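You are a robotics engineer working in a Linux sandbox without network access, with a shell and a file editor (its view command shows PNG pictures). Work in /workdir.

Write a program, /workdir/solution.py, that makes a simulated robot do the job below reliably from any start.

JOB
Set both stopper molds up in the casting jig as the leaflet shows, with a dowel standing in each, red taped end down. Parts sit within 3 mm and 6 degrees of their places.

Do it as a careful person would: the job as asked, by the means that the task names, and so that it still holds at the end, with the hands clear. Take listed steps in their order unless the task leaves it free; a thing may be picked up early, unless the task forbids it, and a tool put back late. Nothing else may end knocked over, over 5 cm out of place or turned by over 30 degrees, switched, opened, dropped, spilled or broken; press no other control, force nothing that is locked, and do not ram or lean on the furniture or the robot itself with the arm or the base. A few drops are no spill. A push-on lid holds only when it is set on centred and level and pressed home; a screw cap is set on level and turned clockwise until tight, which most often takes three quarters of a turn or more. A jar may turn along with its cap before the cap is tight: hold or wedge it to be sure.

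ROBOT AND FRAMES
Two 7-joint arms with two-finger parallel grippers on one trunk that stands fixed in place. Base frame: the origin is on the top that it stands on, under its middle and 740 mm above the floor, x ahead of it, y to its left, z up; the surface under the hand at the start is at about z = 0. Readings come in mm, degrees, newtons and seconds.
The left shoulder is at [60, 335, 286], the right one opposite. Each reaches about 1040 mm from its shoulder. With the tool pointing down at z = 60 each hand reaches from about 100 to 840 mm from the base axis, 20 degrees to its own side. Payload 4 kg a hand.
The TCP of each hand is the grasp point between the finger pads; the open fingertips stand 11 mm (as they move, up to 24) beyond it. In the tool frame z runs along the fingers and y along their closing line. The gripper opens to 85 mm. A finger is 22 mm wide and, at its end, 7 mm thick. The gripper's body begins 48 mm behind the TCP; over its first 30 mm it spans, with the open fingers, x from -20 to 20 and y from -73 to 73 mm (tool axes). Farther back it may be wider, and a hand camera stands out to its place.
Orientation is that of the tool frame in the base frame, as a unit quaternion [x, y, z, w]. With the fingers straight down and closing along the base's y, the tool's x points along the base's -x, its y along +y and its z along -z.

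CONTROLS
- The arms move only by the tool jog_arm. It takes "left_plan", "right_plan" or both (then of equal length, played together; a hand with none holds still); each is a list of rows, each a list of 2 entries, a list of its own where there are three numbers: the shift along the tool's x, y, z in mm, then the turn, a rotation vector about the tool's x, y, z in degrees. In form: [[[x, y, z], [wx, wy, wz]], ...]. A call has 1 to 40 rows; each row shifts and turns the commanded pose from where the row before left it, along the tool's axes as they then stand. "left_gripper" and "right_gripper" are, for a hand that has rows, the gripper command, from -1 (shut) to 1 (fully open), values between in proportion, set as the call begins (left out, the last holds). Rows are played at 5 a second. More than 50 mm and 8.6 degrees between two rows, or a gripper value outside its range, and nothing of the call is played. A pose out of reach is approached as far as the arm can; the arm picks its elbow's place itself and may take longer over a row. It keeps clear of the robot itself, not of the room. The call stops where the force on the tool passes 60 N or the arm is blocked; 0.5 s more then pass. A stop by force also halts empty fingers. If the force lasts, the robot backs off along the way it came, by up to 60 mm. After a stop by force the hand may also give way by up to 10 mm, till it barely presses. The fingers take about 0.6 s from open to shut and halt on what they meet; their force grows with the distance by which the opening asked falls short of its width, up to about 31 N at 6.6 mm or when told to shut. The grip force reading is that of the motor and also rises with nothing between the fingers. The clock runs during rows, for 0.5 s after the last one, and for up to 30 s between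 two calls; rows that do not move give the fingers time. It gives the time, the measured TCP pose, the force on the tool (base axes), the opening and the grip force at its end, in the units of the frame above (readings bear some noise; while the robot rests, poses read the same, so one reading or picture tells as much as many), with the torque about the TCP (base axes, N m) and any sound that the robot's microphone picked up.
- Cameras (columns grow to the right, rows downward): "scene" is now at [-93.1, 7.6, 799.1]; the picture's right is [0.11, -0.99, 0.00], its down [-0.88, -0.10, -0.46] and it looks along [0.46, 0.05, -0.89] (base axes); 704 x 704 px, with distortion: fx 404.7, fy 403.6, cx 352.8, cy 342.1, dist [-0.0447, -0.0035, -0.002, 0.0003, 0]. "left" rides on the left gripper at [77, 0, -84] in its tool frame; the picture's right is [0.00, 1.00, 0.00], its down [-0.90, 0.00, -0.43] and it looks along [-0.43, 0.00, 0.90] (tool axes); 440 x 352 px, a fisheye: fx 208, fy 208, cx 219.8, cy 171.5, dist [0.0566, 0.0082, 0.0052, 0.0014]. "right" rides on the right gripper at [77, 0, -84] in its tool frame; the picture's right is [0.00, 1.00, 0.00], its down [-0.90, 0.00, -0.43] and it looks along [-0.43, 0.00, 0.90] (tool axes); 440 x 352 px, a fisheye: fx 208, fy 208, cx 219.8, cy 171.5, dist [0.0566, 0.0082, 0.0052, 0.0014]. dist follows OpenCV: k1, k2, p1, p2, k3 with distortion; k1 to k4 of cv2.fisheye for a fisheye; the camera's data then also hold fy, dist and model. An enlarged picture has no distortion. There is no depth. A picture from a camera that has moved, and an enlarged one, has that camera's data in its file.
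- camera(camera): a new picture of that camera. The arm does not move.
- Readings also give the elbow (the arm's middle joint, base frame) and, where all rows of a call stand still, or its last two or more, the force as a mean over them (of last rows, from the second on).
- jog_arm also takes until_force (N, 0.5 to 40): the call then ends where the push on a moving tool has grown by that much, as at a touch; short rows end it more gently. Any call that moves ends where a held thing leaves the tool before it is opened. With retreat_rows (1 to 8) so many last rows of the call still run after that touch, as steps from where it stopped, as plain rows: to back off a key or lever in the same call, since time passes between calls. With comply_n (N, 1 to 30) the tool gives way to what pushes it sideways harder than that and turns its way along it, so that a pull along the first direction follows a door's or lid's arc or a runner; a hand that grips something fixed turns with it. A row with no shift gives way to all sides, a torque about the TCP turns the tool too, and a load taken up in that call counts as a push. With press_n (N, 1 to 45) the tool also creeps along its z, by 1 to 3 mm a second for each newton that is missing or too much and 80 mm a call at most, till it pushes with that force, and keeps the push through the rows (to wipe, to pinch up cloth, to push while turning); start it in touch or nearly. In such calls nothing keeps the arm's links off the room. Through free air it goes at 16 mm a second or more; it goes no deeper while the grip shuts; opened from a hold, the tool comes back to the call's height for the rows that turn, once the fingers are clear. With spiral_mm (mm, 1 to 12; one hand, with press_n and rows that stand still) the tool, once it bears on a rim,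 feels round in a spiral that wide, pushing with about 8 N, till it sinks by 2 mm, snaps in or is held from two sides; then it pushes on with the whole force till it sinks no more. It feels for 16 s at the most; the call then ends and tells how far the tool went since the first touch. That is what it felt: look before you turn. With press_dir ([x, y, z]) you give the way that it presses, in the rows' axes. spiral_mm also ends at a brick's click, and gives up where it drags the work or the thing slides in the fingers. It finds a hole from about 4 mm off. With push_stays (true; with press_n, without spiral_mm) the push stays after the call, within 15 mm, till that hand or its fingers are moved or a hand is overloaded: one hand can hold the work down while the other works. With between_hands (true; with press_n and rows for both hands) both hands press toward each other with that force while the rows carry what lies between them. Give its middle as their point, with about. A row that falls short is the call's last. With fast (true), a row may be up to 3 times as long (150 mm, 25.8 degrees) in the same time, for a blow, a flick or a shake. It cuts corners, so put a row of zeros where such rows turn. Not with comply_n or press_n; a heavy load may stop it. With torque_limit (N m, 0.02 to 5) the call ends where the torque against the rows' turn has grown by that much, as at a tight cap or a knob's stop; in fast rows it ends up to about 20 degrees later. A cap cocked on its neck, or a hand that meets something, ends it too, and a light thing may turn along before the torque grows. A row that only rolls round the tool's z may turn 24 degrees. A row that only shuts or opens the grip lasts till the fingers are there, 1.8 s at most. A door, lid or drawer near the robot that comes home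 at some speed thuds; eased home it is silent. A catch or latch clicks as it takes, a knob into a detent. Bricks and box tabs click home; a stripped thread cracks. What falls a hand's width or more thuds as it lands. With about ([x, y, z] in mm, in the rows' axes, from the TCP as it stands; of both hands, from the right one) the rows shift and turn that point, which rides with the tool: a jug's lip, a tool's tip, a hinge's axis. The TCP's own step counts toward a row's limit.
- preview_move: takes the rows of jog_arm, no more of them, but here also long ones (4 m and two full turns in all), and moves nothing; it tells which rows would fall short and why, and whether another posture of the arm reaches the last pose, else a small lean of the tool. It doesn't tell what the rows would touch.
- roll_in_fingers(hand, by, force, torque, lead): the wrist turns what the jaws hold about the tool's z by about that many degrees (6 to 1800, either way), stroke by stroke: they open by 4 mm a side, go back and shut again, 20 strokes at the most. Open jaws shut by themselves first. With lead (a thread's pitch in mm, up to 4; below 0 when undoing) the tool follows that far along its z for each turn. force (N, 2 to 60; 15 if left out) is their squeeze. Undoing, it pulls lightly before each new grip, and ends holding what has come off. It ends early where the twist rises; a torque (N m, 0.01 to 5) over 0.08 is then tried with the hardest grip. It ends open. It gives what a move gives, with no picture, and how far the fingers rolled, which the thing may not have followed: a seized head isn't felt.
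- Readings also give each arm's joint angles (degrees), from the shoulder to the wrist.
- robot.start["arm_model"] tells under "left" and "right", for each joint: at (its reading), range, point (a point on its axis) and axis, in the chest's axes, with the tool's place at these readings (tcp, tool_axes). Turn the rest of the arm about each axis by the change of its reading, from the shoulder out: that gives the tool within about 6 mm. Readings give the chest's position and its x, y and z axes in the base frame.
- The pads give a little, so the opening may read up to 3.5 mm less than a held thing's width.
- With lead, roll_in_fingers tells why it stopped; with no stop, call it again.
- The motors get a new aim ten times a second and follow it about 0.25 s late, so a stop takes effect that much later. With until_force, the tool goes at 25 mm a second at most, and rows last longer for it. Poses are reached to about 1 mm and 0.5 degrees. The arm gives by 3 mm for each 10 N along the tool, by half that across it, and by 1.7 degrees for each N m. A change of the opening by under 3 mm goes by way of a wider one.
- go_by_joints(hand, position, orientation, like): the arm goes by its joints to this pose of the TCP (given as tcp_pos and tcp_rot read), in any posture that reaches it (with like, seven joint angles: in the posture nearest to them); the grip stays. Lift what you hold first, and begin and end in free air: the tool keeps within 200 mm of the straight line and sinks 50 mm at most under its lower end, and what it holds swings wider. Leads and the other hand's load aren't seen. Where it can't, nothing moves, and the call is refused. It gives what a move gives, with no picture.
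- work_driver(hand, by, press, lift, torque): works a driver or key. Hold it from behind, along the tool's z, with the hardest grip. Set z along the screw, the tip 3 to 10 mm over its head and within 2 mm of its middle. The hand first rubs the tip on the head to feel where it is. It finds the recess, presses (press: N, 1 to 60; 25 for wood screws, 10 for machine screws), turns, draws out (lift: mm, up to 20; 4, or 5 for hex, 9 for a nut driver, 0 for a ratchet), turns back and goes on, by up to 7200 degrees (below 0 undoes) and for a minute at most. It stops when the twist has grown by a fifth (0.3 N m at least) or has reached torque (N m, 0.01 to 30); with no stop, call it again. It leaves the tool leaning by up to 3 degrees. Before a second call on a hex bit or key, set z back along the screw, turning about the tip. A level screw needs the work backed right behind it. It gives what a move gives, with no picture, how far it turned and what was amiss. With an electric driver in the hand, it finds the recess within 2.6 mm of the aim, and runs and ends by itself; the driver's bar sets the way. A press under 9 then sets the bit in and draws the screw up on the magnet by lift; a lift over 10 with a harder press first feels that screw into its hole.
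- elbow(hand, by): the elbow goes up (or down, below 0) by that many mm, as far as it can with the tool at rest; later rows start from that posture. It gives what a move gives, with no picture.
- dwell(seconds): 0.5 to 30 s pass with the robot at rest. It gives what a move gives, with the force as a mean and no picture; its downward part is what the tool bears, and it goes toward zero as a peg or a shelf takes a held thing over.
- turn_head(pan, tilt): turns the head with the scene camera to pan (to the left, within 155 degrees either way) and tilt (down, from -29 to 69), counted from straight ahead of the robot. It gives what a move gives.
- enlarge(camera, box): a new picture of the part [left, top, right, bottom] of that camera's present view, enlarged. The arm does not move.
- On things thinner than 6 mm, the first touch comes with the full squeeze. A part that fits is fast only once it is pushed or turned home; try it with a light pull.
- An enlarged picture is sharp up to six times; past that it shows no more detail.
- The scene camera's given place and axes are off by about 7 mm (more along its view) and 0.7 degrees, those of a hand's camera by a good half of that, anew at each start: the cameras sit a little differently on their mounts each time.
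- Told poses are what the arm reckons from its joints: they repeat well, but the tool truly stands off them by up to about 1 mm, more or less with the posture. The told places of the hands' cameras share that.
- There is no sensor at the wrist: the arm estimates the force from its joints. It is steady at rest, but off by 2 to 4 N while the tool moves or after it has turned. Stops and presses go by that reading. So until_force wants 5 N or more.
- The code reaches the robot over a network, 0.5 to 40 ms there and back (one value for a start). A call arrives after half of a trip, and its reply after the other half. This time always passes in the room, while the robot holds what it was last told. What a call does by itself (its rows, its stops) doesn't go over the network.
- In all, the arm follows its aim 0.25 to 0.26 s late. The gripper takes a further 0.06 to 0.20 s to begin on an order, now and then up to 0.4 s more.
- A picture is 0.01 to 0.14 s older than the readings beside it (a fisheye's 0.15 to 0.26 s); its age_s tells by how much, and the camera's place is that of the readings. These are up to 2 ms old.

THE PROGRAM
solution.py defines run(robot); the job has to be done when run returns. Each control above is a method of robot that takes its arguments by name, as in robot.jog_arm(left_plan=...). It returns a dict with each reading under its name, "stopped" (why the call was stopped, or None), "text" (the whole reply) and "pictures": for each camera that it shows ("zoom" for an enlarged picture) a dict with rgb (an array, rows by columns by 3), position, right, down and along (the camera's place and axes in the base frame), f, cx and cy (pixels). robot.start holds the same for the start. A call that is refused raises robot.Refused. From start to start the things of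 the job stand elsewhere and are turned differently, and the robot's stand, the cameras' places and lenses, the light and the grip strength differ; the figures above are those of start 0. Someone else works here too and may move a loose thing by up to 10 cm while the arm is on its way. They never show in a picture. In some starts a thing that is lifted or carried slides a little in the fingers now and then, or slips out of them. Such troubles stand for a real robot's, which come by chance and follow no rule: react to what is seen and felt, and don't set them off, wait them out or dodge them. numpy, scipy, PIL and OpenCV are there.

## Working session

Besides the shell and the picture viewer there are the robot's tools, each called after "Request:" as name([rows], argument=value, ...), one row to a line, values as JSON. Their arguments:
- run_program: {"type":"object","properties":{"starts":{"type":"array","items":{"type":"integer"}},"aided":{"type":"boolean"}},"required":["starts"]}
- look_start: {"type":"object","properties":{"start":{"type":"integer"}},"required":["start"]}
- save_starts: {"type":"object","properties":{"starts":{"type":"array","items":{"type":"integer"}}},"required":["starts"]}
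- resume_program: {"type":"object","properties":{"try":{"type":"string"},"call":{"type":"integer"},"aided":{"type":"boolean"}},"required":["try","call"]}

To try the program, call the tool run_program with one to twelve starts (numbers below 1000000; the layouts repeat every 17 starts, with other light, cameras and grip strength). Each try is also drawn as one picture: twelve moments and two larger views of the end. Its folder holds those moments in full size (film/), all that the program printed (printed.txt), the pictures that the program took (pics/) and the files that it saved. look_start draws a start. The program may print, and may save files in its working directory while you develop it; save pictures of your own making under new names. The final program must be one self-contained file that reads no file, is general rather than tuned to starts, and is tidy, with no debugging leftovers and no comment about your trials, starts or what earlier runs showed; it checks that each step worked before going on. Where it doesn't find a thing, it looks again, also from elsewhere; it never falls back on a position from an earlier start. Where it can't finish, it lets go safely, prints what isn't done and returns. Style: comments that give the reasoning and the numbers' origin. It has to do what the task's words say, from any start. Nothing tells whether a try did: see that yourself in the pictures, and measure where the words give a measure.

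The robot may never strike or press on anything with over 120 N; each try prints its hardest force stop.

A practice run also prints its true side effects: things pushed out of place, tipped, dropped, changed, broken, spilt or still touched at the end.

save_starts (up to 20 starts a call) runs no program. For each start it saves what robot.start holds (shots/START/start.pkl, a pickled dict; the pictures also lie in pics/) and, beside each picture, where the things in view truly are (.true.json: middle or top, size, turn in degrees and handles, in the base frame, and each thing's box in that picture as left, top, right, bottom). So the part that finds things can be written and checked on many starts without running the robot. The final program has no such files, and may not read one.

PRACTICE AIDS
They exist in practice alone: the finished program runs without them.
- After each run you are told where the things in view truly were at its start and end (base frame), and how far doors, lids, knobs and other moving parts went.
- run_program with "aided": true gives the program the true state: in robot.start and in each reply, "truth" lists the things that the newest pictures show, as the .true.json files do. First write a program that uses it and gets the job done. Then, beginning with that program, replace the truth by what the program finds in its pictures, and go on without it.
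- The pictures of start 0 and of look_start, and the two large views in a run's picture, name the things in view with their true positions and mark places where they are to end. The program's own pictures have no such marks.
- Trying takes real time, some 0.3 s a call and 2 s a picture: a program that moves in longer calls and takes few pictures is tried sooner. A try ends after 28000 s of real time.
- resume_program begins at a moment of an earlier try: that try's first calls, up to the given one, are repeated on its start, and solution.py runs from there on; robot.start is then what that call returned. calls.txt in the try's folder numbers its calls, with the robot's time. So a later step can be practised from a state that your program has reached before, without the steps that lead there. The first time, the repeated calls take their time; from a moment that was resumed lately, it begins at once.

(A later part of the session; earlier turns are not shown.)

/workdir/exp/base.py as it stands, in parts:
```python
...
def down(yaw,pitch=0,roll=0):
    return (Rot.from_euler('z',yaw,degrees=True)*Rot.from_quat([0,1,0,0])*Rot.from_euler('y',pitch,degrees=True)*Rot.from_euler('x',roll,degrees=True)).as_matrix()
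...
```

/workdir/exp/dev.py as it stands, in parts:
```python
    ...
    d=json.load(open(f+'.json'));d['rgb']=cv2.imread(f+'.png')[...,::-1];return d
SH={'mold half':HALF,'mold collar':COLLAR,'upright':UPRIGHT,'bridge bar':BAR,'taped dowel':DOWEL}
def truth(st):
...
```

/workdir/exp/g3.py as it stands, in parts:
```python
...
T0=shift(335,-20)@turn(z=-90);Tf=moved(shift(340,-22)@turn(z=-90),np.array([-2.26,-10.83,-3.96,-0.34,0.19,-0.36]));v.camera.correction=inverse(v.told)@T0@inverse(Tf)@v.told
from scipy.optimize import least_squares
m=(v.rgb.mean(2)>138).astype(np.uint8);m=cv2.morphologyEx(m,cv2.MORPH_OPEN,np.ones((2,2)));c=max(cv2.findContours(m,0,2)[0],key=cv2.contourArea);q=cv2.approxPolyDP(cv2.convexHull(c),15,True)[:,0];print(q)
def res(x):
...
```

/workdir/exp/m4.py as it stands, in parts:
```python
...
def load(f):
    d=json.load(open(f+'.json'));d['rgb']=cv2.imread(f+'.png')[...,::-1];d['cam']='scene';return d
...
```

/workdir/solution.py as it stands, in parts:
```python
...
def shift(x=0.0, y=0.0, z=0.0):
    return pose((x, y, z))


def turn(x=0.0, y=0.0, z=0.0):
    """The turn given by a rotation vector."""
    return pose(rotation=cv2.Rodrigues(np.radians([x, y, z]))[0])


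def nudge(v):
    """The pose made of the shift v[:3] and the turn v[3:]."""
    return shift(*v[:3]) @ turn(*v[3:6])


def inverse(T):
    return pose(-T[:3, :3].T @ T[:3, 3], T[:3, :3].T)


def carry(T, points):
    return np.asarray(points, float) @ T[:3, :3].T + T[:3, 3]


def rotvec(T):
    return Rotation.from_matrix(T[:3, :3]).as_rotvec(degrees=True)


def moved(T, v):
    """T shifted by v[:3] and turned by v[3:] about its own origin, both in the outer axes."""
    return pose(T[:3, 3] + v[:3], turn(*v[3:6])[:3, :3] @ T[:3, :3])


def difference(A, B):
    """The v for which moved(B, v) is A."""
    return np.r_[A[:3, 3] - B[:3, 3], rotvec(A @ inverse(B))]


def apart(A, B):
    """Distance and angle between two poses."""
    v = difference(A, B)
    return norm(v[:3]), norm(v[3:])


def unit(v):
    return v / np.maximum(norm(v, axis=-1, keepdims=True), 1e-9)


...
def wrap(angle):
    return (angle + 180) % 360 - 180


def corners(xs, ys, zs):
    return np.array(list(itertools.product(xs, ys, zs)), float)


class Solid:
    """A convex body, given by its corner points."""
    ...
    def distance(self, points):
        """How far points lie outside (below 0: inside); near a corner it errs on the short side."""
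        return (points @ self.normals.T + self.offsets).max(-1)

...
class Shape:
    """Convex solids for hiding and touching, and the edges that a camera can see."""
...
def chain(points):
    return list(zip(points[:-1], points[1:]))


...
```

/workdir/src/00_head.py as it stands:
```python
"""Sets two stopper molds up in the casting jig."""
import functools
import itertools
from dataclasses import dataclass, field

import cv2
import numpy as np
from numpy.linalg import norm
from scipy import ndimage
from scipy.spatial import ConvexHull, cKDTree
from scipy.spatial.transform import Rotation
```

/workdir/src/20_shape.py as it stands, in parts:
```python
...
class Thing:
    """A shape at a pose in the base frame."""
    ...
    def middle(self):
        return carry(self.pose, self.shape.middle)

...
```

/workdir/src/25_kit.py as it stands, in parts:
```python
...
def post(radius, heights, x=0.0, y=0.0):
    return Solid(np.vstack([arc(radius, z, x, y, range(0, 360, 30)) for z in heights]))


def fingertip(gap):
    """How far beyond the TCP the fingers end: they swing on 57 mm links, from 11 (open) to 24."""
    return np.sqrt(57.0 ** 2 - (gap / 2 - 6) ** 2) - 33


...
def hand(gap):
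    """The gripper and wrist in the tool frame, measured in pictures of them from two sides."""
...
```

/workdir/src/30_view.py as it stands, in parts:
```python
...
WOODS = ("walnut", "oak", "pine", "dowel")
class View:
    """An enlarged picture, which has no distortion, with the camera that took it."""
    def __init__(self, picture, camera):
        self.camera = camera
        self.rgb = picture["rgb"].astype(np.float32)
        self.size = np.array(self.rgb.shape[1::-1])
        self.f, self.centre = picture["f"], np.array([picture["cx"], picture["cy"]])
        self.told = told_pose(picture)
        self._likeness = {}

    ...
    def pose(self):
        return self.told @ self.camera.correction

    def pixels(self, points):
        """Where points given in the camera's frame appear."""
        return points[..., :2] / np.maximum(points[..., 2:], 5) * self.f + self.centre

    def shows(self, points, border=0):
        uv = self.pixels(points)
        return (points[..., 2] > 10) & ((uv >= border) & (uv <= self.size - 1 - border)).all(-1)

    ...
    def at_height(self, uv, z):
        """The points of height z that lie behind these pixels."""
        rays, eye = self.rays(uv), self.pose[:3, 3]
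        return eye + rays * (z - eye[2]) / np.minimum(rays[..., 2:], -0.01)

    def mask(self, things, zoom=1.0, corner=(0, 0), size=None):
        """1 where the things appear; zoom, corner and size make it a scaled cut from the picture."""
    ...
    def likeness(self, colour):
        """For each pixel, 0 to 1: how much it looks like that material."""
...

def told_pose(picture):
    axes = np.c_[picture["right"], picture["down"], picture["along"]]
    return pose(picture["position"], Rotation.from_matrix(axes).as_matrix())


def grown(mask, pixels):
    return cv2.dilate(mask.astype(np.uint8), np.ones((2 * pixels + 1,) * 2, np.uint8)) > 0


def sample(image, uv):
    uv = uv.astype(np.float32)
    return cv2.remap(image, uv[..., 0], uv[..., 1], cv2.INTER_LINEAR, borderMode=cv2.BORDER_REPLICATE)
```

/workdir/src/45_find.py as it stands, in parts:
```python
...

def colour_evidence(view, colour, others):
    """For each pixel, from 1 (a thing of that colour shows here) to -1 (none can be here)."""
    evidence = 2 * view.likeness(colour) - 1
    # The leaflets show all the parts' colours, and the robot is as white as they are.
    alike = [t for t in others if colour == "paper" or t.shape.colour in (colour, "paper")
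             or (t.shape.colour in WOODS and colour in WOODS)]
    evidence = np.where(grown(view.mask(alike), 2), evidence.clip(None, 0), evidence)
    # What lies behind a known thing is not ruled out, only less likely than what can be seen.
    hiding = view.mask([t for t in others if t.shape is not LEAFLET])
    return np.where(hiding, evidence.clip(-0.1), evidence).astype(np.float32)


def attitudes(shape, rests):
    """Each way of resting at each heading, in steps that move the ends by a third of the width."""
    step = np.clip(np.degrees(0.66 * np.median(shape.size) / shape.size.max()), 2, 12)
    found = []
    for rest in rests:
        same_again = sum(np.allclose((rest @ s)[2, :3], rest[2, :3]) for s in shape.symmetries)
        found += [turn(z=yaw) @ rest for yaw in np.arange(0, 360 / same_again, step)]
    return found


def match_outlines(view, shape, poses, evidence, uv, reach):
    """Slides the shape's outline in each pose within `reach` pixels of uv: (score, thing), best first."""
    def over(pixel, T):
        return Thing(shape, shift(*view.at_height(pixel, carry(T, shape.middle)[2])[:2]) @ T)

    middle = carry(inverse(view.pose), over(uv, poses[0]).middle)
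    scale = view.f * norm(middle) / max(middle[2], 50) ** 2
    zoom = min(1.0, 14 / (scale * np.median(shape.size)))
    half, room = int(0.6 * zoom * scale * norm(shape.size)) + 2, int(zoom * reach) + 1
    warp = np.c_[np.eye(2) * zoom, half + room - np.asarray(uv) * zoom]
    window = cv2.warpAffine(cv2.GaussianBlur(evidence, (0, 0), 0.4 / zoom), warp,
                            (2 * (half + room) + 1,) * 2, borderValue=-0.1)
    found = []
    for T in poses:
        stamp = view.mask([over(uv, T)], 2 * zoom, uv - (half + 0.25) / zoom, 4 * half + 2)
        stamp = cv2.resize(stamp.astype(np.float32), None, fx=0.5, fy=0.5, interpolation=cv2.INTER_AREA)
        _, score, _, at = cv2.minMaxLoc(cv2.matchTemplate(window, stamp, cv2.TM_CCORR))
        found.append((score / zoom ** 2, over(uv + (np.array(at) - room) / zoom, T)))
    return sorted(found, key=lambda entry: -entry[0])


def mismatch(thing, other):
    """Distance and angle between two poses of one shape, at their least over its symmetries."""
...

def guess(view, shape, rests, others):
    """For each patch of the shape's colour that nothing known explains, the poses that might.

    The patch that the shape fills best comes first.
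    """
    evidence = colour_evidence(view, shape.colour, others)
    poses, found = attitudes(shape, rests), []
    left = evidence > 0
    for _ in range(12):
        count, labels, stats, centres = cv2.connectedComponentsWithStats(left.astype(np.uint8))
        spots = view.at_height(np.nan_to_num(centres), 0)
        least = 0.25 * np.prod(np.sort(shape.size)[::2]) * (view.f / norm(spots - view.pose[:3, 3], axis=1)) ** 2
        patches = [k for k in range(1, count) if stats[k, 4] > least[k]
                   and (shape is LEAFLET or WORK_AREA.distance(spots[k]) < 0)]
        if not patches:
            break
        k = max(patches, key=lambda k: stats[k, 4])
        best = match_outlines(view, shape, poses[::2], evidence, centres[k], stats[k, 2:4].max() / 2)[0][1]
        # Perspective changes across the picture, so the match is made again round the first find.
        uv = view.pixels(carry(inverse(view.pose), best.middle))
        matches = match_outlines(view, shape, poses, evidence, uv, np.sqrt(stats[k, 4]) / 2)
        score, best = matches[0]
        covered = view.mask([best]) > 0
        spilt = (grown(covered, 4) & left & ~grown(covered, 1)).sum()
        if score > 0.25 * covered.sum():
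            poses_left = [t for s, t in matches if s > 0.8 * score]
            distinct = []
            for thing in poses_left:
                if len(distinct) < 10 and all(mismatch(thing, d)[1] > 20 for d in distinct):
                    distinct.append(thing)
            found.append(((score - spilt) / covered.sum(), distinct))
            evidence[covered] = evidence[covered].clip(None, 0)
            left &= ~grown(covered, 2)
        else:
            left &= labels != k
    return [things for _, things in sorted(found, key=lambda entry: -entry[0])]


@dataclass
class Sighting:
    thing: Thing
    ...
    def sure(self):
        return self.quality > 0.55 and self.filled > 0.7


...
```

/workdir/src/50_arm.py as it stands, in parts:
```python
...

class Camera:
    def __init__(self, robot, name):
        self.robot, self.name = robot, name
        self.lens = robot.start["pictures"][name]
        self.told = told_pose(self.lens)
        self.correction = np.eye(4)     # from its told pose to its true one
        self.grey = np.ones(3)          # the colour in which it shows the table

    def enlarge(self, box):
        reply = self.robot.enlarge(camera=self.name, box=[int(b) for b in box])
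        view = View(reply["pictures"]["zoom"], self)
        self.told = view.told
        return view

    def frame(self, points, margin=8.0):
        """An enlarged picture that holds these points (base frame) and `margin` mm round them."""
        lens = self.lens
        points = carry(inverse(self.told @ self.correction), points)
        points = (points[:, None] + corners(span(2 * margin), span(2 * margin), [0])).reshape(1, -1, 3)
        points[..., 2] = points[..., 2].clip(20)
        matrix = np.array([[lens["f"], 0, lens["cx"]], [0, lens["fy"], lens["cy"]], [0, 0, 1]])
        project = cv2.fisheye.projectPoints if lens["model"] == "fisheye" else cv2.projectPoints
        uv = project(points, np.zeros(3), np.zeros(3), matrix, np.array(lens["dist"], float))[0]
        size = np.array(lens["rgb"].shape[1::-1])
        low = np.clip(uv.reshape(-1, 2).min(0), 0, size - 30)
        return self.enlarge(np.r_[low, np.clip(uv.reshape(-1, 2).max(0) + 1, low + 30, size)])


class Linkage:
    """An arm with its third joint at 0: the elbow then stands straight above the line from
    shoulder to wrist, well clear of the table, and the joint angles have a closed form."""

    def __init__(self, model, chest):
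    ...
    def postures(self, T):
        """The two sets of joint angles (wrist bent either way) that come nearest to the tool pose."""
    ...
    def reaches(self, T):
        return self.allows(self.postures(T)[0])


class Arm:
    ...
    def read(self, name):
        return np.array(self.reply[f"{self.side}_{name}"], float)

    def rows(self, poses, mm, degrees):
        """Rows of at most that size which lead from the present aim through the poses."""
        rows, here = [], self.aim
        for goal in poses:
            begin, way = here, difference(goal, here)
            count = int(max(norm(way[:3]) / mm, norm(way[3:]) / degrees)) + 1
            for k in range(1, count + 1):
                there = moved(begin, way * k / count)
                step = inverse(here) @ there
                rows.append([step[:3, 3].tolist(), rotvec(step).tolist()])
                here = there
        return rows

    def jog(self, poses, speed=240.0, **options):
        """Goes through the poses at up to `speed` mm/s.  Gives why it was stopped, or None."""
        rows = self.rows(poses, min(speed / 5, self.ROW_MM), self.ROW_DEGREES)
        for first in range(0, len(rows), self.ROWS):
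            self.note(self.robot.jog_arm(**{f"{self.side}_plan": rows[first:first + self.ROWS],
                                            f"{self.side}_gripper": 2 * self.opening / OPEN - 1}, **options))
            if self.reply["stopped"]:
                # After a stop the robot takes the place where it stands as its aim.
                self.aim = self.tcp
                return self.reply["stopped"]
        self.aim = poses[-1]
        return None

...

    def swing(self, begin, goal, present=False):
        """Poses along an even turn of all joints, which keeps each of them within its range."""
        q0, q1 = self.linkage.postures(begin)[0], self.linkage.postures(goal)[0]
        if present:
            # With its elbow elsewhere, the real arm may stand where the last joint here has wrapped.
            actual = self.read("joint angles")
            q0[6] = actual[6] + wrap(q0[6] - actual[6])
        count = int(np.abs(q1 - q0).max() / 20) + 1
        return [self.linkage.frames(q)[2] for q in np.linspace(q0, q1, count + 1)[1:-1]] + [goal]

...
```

```bash
cd /workdir && cat > sub.py <<'E'
def sub(f,a,b):
    f='/workdir/src/'+f if '/' not in f else f
    s=open(f).read(); assert s.count(a)==1,(f,a[:60],s.count(a)); open(f,'w').write(s.replace(a,b))
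def cut(f,a,b,new):
    "replace from a up to (not including) b"
    f='/workdir/src/'+f if '/' not in f else f
    s=open(f).read(); assert s.count(a)==1,(f,a[:60],s.count(a)); i=s.index(a); j=s.index(b,i) if b else len(s); open(f,'w').write(s[:i]+new+s[j:])
E
python - <<'E'
from sub import *
sub('00_head.py','from scipy.spatial import Conv','from scipy.optimize import least_squares\nfrom scipy.spatial import Conv')
sub('30_view.py','self.told = told_pose(picture)','self.told = camera.told')
cut('30_view.py','def told_pose','def grown','')
cut('45_find.py','def guess(','@dataclass','''def guess(view, shape, rests, others):
    """For each patch of the shape's colour that nothing known explains, the poses that might.

    The patch that the shape fits best comes first.
    """
    evidence = colour_evidence(view, shape.colour, others)
    poses, found = attitudes(shape, rests), []
    unexplained = evidence > DOUBTFUL
    # Most of a thing may be hidden: a third of its smallest face is enough to look into.
    least = np.prod(np.sort(shape.size)[:2]) / 3
    for _ in range(20):
        count, labels, stats, centres = cv2.connectedComponentsWithStats(unexplained.astype(np.uint8))
        spots = view.at_height(np.nan_to_num(centres), 0)
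        areas = stats[:, cv2.CC_STAT_AREA] * (norm(spots - view.pose[:3, 3], axis=1) / view.f) ** 2
        patches = [k for k in range(1, count)
                   if areas[k] > least and (shape is LEAFLET or WORK_AREA.distance(spots[k]) < 0)]
        if not patches:
            break
        k = max(patches, key=areas.__getitem__)
        best = match_outlines(view, shape, poses[::2], evidence, centres[k], stats[k, 2:4].max() / 2)[0][1]
        # Perspective changes across the picture, so the match is made again round the first find.
        uv = view.pixels(carry(inverse(view.pose), best.middle))
        matches = match_outlines(view, shape, poses, evidence, uv, 0)
        score, best = matches[0]
        covered = view.mask([best]) > 0
        if score < 0.2 * covered.sum() or not unexplained[covered].any():
            unexplained &= labels != k
            continue
        distinct = []
        for other_score, thing in matches:
            if other_score > 0.8 * score and all(mismatch(thing, d)[1] > 20 for d in distinct[:10]):
                distinct.append(thing)
        spilt = (unexplained & grown(covered, 4) & ~grown(covered, 1)).sum()
        found.append(((score - 2 * spilt) / covered.sum(), distinct[:10]))
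        evidence[covered] = evidence[covered].clip(None, 0)
        unexplained &= ~grown(covered, 2)
    return [things for _, things in sorted(found, key=lambda entry: -entry[0])]


''')
cut('45_find.py','def colour_evidence','def attitudes','''DOUBTFUL = 0.3      # the most that a pixel counts for when a known thing may have given it its colour


def colour_evidence(view, colour, others):
    """For each pixel, from 1 (a thing of that colour shows here) to -1 (none can be here)."""
    evidence = 2 * view.likeness(colour) - 1
    # The leaflets show all the parts' colours, and the woods are too alike to tell apart for sure.
    alike = [t for t in others if t.shape.colour in (colour, "paper", *(WOODS if colour in WOODS else ()))]
    evidence = np.where(grown(view.mask(alike), 2), evidence.clip(None, DOUBTFUL), evidence)
    # What lies behind a known thing is not ruled out, only less likely than what can be seen.
    hiding = view.mask([t for t in others if t.shape is not LEAFLET])
    evidence = np.where(hiding, evidence.clip(-0.1), evidence)
    taken = grown(view.mask([t for t in others if t.shape.colour in (colour, None)]), 1)
    return np.where(taken, -0.1, evidence).astype(np.float32)


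''')
sub('45_find.py','''    half, room = int(0.6 * zoom * scale * norm(shape.size)) + 2, int(zoom * reach) + 1
''','''    half = int(0.6 * zoom * scale * norm(shape.size)) + 2
    room = int(zoom * reach) + half // 2
''')
sub('45_find.py','''"""Slides the shape's outline in each pose within `reach` pixels of uv: (score, thing), best first."""''','''"""Slides the outline of each pose over what lies within `reach` of uv: (score, thing), best first."""''')
sub('45_find.py','self.quality > 0.55 and self.filled > 0.7','self.quality > 0.72 and self.filled > 0.75')
cut('50_arm.py','class Camera:','    def frame(','''class Camera:
    def __init__(self, robot, name):
        self.robot, self.name = robot, name
        self.lens = robot.start["pictures"][name]
        self.size = np.array(self.lens["rgb"].shape[1::-1])
        self.told = np.eye(4)           # its pose as the robot tells it
        self.correction = np.eye(4)     # from there to its true pose
        self.grey = np.ones(3)          # the colour in which it shows the table
        self.balance(self.lens["rgb"].reshape(-1, 3).astype(float))

    def balance(self, colours):
        pale = colours[np.ptp(colours, axis=1) < 0.25 * colours.max(1)]
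        if len(pale) > 100:
            self.grey = np.median(pale / pale.mean(1, keepdims=True), axis=0) * np.median(pale)

    def enlarge(self, box):
        picture = self.robot.enlarge(camera=self.name, box=[int(b) for b in box])["pictures"]["zoom"]
        if self.name == "scene":
            axes = np.c_[picture["right"], picture["down"], picture["along"]]
            self.told = pose(picture["position"], Rotation.from_matrix(axes).as_matrix())
        return View(picture, self)

    def wide(self):
        """All that it sees.  Most of the table is bare, which sets the white balance."""
        view = self.enlarge([0, 0, *self.size])
        table = carry(inverse(view.pose), corners(range(100, 500, 8), range(-450, 450, 8), [0]))
        table = table[view.shows(table)]
        if len(table):
            self.balance(sample(view.rgb, view.pixels(table)[None])[0])
        return view

''')
sub('50_arm.py','''        size = np.array(lens["rgb"].shape[1::-1])
        low = np.clip(uv.reshape(-1, 2).min(0), 0, size - 30)
        return self.enlarge(np.r_[low, np.clip(uv.reshape(-1, 2).max(0) + 1, low + 30, size)])
''','''        low = np.clip(uv.reshape(-1, 2).min(0), 0, self.size - 30)
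        return self.enlarge(np.r_[low, np.clip(uv.reshape(-1, 2).max(0) + 1, low + 30, self.size)])

    def calibrate(self, sightings, jig, doubt):
        """Sets the correction for which the jig's sightings (view, thing) agree.  Gives the jig's pose.

        doubt is how far (mm) that may be off.  The spreads are those of the robot's description.
        """
        spread = np.array([7, 7, 10, 0.7, 0.7, 0.7]) * (1 if self.name == "scene" else 0.6)
        seen = [(view.told, carry(inverse(view.pose), thing.points)) for view, thing in sightings]

        def jig_at(u):
            return jig.moved(doubt * np.array([u[6], u[7], 0, 0, 0, u[8] / 15]))

        def misfit(u):
            # The points of one sighting share an error of about 0.3 mm: together they count as one.
            return np.concatenate([u] + [
                (carry(told @ nudge(u[:6] * spread), points) - jig_at(u).points).ravel() / 0.3 / len(points) ** 0.5
                for told, points in seen])

        best = least_squares(misfit, np.zeros(9)).x
        self.correction = nudge(best[:6] * spread)
        return jig_at(best).pose
''')
sub('50_arm.py','''    def rows(self, poses, mm''','''    def body(self):
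        """The hand and the two long links as they stand now."""
        ball = 56 * unit(corners(*[(-1, 0, 1)] * 3))
        joints = [self.linkage.shoulder, self.read("elbow"), (self.tcp @ inverse(self.linkage.tool))[:3, 3]]
        links = Shape("arm", None, [Solid(np.r_[a + ball, b + ball]) for a, b in chain(joints)], [])
        return [Thing(hand(round(self.gap)), self.tcp), Thing(links, np.eye(4))]

    def rows(self, poses, mm''')
E
cat > src/60_world.py <<'E'
# ---------------------------------------------------------------------------
# What is known of the table.
# ---------------------------------------------------------------------------

class Table:
    FAR = 25.0      # clearances beyond this are all alike

    def __init__(self, arms):
        self.arms = arms
        self.fixed = [Thing(TRUNK, np.eye(4))] + [Thing(ARM_BASE, shift(*a.linkage.shoulder[:2])) for a in arms]
        self.jig = self.rack = None
        self.loose = []
        self.placed = {}                            # for each step that is done, its part
        self.clutter = cKDTree(np.zeros((0, 3)))    # points on whatever else stands about

    def things(self, without=None):
        return [t for t in self.fixed + self.loose + list(self.placed.values()) if t is not without]

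    def sights(self, without=None):
        """All that may show in a picture."""
        return self.things(without) + [t for arm in self.arms for t in arm.body()]

    def displace(self, T):
        """Moves all that has been seen by T, when it turns out that the camera was off by that."""
        for thing in self.things():
            if thing.shape.colour:
                thing.pose = T @ thing.pose
        self.clutter = cKDTree(carry(T, self.clutter.data))

    def map_clutter(self, view):
        """Takes each coloured patch that nothing known explains for the tallest thing it may show.

        A column counts from the table up for as long as it appears within such colour.
        """
        coloured = grown(view.likeness("not green") > 0.5, 1)
        strange = ndimage.binary_opening(coloured & ~grown(view.mask(self.sights()), 4), np.ones((4, 4)))
        feet = corners(range(0, 720, 5), range(-650, 650, 5), [0])
        columns = feet[:, None] + corners([0], [0], range(0, 210, 7))
        u, v = np.moveaxis(view.pixels(carry(inverse(view.pose), columns)).round().clip(0, view.size - 1), 2, 0).astype(int)
        self.clutter = cKDTree(columns[np.logical_and.accumulate(coloured[v, u], axis=1) & strange[v, u][:, :1]])

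    def clearance(self, points, things):
        """How near the points come to the things or the clutter (not to the table's top)."""
        nearest = self.FAR
        low, high = points.min(0) - nearest, points.max(0) + nearest
        for thing in things:
            if np.any(thing.points.min(0) > high) or np.any(thing.points.max(0) < low):
                continue
            shape, local = thing.shape, carry(inverse(thing.pose), points)
            local = local[(np.abs(local - shape.middle) < shape.size / 2 + max(nearest, 0)).all(1)]
            if len(local):
                nearest = min(nearest, *[solid.distance(local).min() for solid in shape.solids])
        if self.clutter.n:
            # Its points lie 5 to 7 mm apart, so the thing itself may be 4 mm nearer.
            nearest = min(nearest, self.clutter.query(points, distance_upper_bound=self.FAR)[0].min() - 4)
        return nearest


E
cat > src/65_plan.py <<'E'
# ---------------------------------------------------------------------------
# The leaflet's steps, and how to take hold of a part for one of them.
# ---------------------------------------------------------------------------

@dataclass(eq=False)
class Step:
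    name: str
    shape: Shape
    place: np.ndarray   # the part's pose in the jig's frame, whose y points away from the robot
    entry: float        # how far above its place it meets what it has to fit into
    clear: float        # and how far above it is clear of all its neighbours


def leaflet_steps():
    depth, mold_top = JIG_TOP - JIG_FLOOR, JIG_FLOOR + HALF_TOP
    bar, floor = JIG_FLOOR + SHOULDER, JIG_FLOOR + HALF_FLOOR

    def both(name, shape, x, place, entry, clear=0):
        return [Step(f"{side} {name}", shape, shift(s * x) @ place, entry, max(entry, clear))
                for s, side in zip(SIDES, ("left", "right"))]

    return [*both("rear mold half", HALF, MOLD_X, shift(0, 11, JIG_FLOOR) @ turn(z=180), depth),
            *both("front mold half", HALF, MOLD_X, shift(0, -11, JIG_FLOOR), depth, HALF_TOP),
            Step("collar", COLLAR, shift(z=JIG_TOP), mold_top - JIG_TOP, mold_top - JIG_TOP),
            *both("upright", UPRIGHT, UPRIGHT_X, shift(z=JIG_FLOOR), depth),
            Step("bridge bar", BAR, shift(z=bar), TENON_TOP - SHOULDER, TENON_TOP - SHOULDER),
            *both("dowel", DOWEL, MOLD_X, shift(z=floor), bar + BAR_HEIGHT - floor)]


STEPS = leaflet_steps()

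# Where the pads may bear on each part: a point between them, the axis along which they close,
# and a cost.  The first is the natural one; the others serve for a part that has fallen over.
GRIPS = {
    HALF: [((0, -3, 34), 0, 0)] + [((s * 19, 0, 34), 1, 4) for s in SIDES],
    COLLAR: [((0, 0, 10), 1, 0), ((0, 0, 10), 2, 4)],
    UPRIGHT: [((0, 0, 85), 1, 0), ((0, 0, 85), 0, 0.5)],
    BAR: [((x, 0, 10), axis, abs(x) / 10) for axis in (1, 2) for x in (0, -25, 25)],
    DOWEL: [((0, 0, 150), 1, 0)],
}


@dataclass
class Grasp:
    tool: np.ndarray    # the tool's pose in the part's frame
    width: float
    cost: float


@functools.lru_cache(maxsize=None)
def grasps(shape):
    """All ways to hold the shape: round each grip in steps of 15 degrees, deeper or less, or aside."""
    found = []
    for point, axis, cost in GRIPS[shape]:
        width = shape.size[axis]
        closing = (turn(z=90), np.eye(4), turn(x=90))[axis]
        # On a plate 20 mm thick the fingertips stay 4 mm short of its underside.
        deepest = 6 if shape in (COLLAR, BAR) else 13
        for angle, less, aside, flip in itertools.product(range(0, 360, 15), (0, 4, 9), (0, -4, 4), (0, 180)):
            tool = (shift(*point) @ closing @ turn(y=angle)
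                    @ shift(aside, 0, deepest - less - fingertip(width)) @ turn(z=flip))
            found += [Grasp(roll @ tool, width, cost + less / 4 + abs(aside) / 6)
                      for roll in (shape.symmetries[:6] if shape is DOWEL else [np.eye(4)])]
    return found


@dataclass
class Plan:
    arm: Arm
    part: Thing
    grasp: Grasp
    opening: float
    lift: np.ndarray    # the shift that takes the part up
    goal: np.ndarray    # the part's pose in the end
    cost: float


def lean(T):
    """The tool's angle from straight down."""
    return np.degrees(np.arccos(np.clip(-T[2, 2], -1, 1)))


class Planner:
    """Chooses part, arm and grasp: as upright as can be, and with room round the hand at both ends."""

    LOOK, HIGH = 70.0, 140.0    # how far back from the grasp the hand takes its close and its wide look

    def __init__(self, table):
        self.table = table

    def room(self, cloud, poses, things):
        return min(self.table.clearance(carry(T, cloud), things) for T in poses)

    def pick_up(self, arm, part, grasp):
        """(cost, opening, lift) of taking the part so, or None."""
        T, others = part.pose @ grasp.tool, self.table.things(without=part)
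        shut = hand(round(grasp.width))
        way_in = [T @ shift(z=-back) for back in (0, 25, self.LOOK)]
        if carry(T, shut.points)[:, 2].min() < 2 or not all(map(arm.linkage.reaches, way_in)):
            return None
        choices = []
        for slack in (10, 5):
            opening = round(grasp.width + 2 * slack)
            room = self.room(hand(opening).cloud, way_in, others)
            if room > 2.5 and self.room(hand(opening).cloud, way_in[:2], [part]) > 3:
                choices.append((0.4 * max(0, 14 - room) + 0.2 * (10 - slack), opening))
            if room > 14:
                break
        if choices:
            held = np.r_[shut.cloud, carry(inverse(grasp.tool), part.shape.cloud)]
            # It may touch a neighbour where it stands, but has to come no nearer on the way up.
            least = min(3, self.room(held, [T], others)) - 1
            for way in (np.array([0, 0, 1.0]), -T[:3, 2]):
                way_up = [shift(*way * far) @ T for far in (15, 30, 45, 60)]
                if way[2] > 0.3 and arm.linkage.reaches(way_up[-1]) and self.room(held, way_up, others) > least:
                    return (*min(choices), 45 * way)
        return None

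    def put_down(self, arm, part, grasp, goal, clear):
        """The cost of bringing the part to its goal in that grasp, or None."""
        T, others = goal @ grasp.tool, self.table.things(without=part)
        way_in, way_out = [shift(z=clear + 15) @ T, shift(z=clear / 2) @ T, T], [T, T @ shift(z=-self.LOOK)]
        shut = hand(round(grasp.width))
        if carry(T, shut.points)[:, 2].min() < 2 or not all(map(arm.linkage.reaches, way_in + way_out)):
            return None
        room = self.room(shut.cloud, way_in, others)
        if room > 2:
            room = min(room, self.room(hand(round(grasp.width + RELEASE)).cloud, way_out, others))
        return 0.2 * max(0, 8 - room) if room > 2 else None

    def plans(self, parts, goals, clear, favourite):
        """Plans to bring one of the parts to one of the goals, the cheapest first."""
        options = []
        for part, grasp in itertools.product(parts, grasps(parts[0].shape)):
            there = part.pose @ grasp.tool
            for goal in goals if lean(there) < 92 else ():
                ends = there, goal @ grasp.tool
                for arm in self.table.arms if lean(ends[1]) < 92 else ():
                    stretch = sum(abs(norm((T[:3, 3] - arm.linkage.shoulder)[:2]) - 420) for T in ends)
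                    cost = grasp.cost + sum(map(lean, ends)) / 12 + stretch / 250 + 0.5 * (arm is not favourite)
                    options.append((cost, arm, part, grasp, goal))
        # The costly checks only add to a cost, so a checked plan is due once no option is cheaper.
        checked, pick_ups = [], {}
        for cost, arm, part, grasp, goal in sorted(options, key=lambda option: option[0]):
            while checked and checked[0].cost <= cost + 1.5:
                yield checked.pop(0)
            if not arm.linkage.reaches(goal @ grasp.tool):
                continue
            key = id(arm), id(part), id(grasp)
            if key not in pick_ups:
                pick_ups[key] = self.pick_up(arm, part, grasp)
            if pick_ups[key]:
                more, opening, lift = pick_ups[key]
                last = self.put_down(arm, part, grasp, goal, clear)
                if last is not None:
                    checked.append(Plan(arm, part, grasp, opening, lift, goal, cost + more + last))
                    checked.sort(key=lambda plan: plan.cost)
        yield from checked

    def routes(self, arm, goal, load):
        """Ways up, across and down to the goal that keep clear of all things, the lowest first.

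        load is what the hand holds, in the tool frame.
        """
        cloud = hand(round(arm.gap if load else max(arm.gap, arm.opening))).cloud
        if load:
            cloud = np.r_[cloud, carry(load.pose, load.shape.cloud)]
        things = self.table.things()
        least = min(18, self.room(cloud, [arm.aim, goal], things) - 1)
        # Someone may have moved a loose part by 10 cm since it was seen.
        strays = [Thing(Shape("", None, [post(100 + norm(t.shape.size[:2]) / 2, (0, t.points[:, 2].max() - 10))], []),
                        shift(*t.middle[:2])) for t in self.table.loose if t.shape is not DOWEL]
        short = apart(arm.aim, goal)[0] < 30 and apart(arm.aim, goal)[1] < 15
        for rise in (0, 15, 30, 50, 75, 100, 130, 170, 220, 280):
            height = max(arm.aim[2, 3], goal[2, 3]) + rise
            begin, end = (shift(z=height - T[2, 3]) @ T for T in (arm.aim, goal))
            if not arm.linkage.reaches(end):
                break
            across = [begin] + arm.swing(begin, end)
            if (min(carry(T, cloud)[:, 2].min() for T in across) > least
                    and self.room(cloud, between([arm.aim, begin]) + between([end, goal]), things) > least
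                    and self.room(cloud, between(across), things + ([] if short else strays)) > (least if short else 18)):
                yield across + [goal]


def between(poses, mm=25.0, degrees=8.0):
    """The poses after the first, with so many between them that no step is larger than that."""
    found = []
    for begin, goal in chain(poses):
        way = difference(goal, begin)
        count = int(max(norm(way[:3]) / mm, norm(way[3:]) / degrees)) + 1
        found += [moved(begin, way * k / count) for k in range(1, count + 1)]
    return found


RELEASE = 12.0      # by how much the fingers open to let a part go


E
python - <<'E'
from sub import *
cut('50_arm.py','    def rows(self','    def jog(','''    def rows(self, poses, mm, degrees):
        """Rows of at most that size which lead from the present aim through the poses."""
        steps = [inverse(a) @ b for a, b in chain([self.aim] + between([self.aim] + poses, mm, degrees))]
        return [[step[:3, 3].tolist(), rotvec(step).tolist()] for step in steps]

''')
cut('50_arm.py','    def swing(self','        count = int(np.abs(q1','''    def swing(self, begin, goal):
        """Poses along an even turn of all joints, which keeps each of them within its range."""
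        q0, q1 = self.linkage.postures(begin)[0], self.linkage.postures(goal)[0]
        # With its elbow elsewhere, the real arm may stand where the last joint here has wrapped.
        actual = self.read("joint angles")
        q0[6] = actual[6] + wrap(q0[6] - actual[6])
''')
E
sed -n '/^def run/,$p' runs/008_start15/solution.py | head -50; python - <<'E'
import pickle,numpy as np
for st in range(17):
    s=pickle.load(open(f'/workdir/shots/{st}/start.pkl','rb'))
    print(st,[np.round(s[k]).astype(int).tolist() for k in('left_tcp_pos','left_joint angles','right_tcp_pos','right_joint angles')])
print(s['arm_model']['left']['range'])
E
```

```text
def run(robot):
    arms=[Arm(robot,s) for s in('left','right')]
    def joints(a,T):
        try: a.note(robot.go_by_joints(hand=a.side,position=T[:3,3].tolist(),orientation=Rotation.from_matrix(T[:3,:3]).as_quat().tolist(),like=a.linkage.postures(T)[0].tolist()));a.aim=T
        except robot.Refused as e: print(e,a.linkage.postures(T)[0].round())
    for a in arms: joints(a,a.rest)
    a=arms[0];P=corners((-100,100),(-60,60),(0,250))
    joints(a,pointing_down(220,0,150,180));a.settle();a.camera.frame(P)
    joints(a,pointing_down(220,0,400,180));joints(a,a.rest);a=arms[1]
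    joints(a,pointing_down(130,110,300,90));
    joints(a,pointing_down(110,130,220,70));a.settle();a.camera.frame(P)
    joints(a,pointing_down(110,130,320,70));a.settle();a.camera.frame(P);robot.camera(camera='right')
    for p in((69,185,42),(30,185,42),(0,185,42),(75,82,42),(87,37,42),(87,0,42),(110,0,42),(130,0,42),(60,0,200),(30,0,200),(0,0,200)):
        print(p,[a.can_follow([pointing_down(p[0],p[1],250,y),pointing_down(*p,y)]) for y in(90,180,148)])
0 [[436, 146, 261], [-1, 22, -38, 93, 14, 70, 140], [497, -220, 291], [-19, 29, -54, 83, 24, 80, 144]]
1 [[444, 120, 330], [1, 23, -42, 80, 15, 83, 138], [463, -284, 278], [-42, 40, -85, 93, 40, 84, 134]]
2 [[426, 174, 308], [-7, 17, -39, 91, 11, 76, 146], [425, -176, 326], [-15, 19, -52, 88, 15, 80, 142]]
3 [[425, 178, 326], [3, 14, -26, 89, 6, 79, 151], [501, -211, 260], [-19, 33, -56, 86, 28, 76, 140]]
4 [[477, 259, 256], [-23, 25, -47, 93, 19, 70, 152], [432, -157, 336], [-6, 18, -42, 84, 12, 82, 143]]
5 [[507, 438, 348], [20, 26, 56, 75, -21, 90, -147], [375, -25, 333], [42, 18, -3, 80, 1, 82, 135]]
6 [[431, 158, 278], [-2, 19, -37, 93, 12, 72, 143], [410, -208, 339], [-33, 21, -73, 90, 20, 84, 139]]
7 [[430, 162, 287], [-4, 19, -38, 92, 12, 73, 144], [440, -135, 259], [1, 23, -37, 92, 15, 70, 139]]
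8 [[428, 170, 282], [-3, 18, -36, 94, 11, 72, 146], [490, -237, 285], [-26, 31, -62, 86, 28, 80, 142]]
9 [[539, 321, 266], [-36, 44, -73, 80, 41, 86, 145], [446, -110, 298], [7, 23, -34, 84, 13, 77, 139]]
10 [[492, 232, 264], [-20, 28, -50, 88, 22, 74, 147], [443, -123, 254], [3, 24, -37, 91, 15, 70, 137]]
11 [[397, 463, 316], [3, 8, 28, 97, -4, 76, -154], [376, 28, 278], [47, 24, -2, 81, 1, 75, 131]]
12 [[477, 260, 274], [-11, 20, -28, 91, 10, 72, 161], [440, -134, 267], [0, 23, -38, 91, 15, 71, 139]]
13 [[415, 198, 286], [-27, 23, -65, 96, 21, 75, 137], [362, -103, 346], [21, 10, -19, 89, 3, 82, 140]]
14 [[455, 431, 351], [6, 14, 28, 84, -6, 84, -159], [376, -18, 269], [42, 20, -3, 88, 1, 71, 134]]
15 [[448, 102, 315], [13, 22, -26, 80, 10, 80, 141], [421, -343, 271], [119, -44, 79, 104, 43, 87, 133]]
16 [[469, 275, 293], [-37, 30, -70, 90, 29, 80, 144], [428, -170, 323], [-10, 18, -46, 88, 13, 80, 144]]
[[-175.0, 175.0], [-126.0, 126.0], [-175.0, 175.0], [2.0, 145.0], [-175.0, 175.0], [-117.0, 117.0], [-175.0, 175.0]]
```

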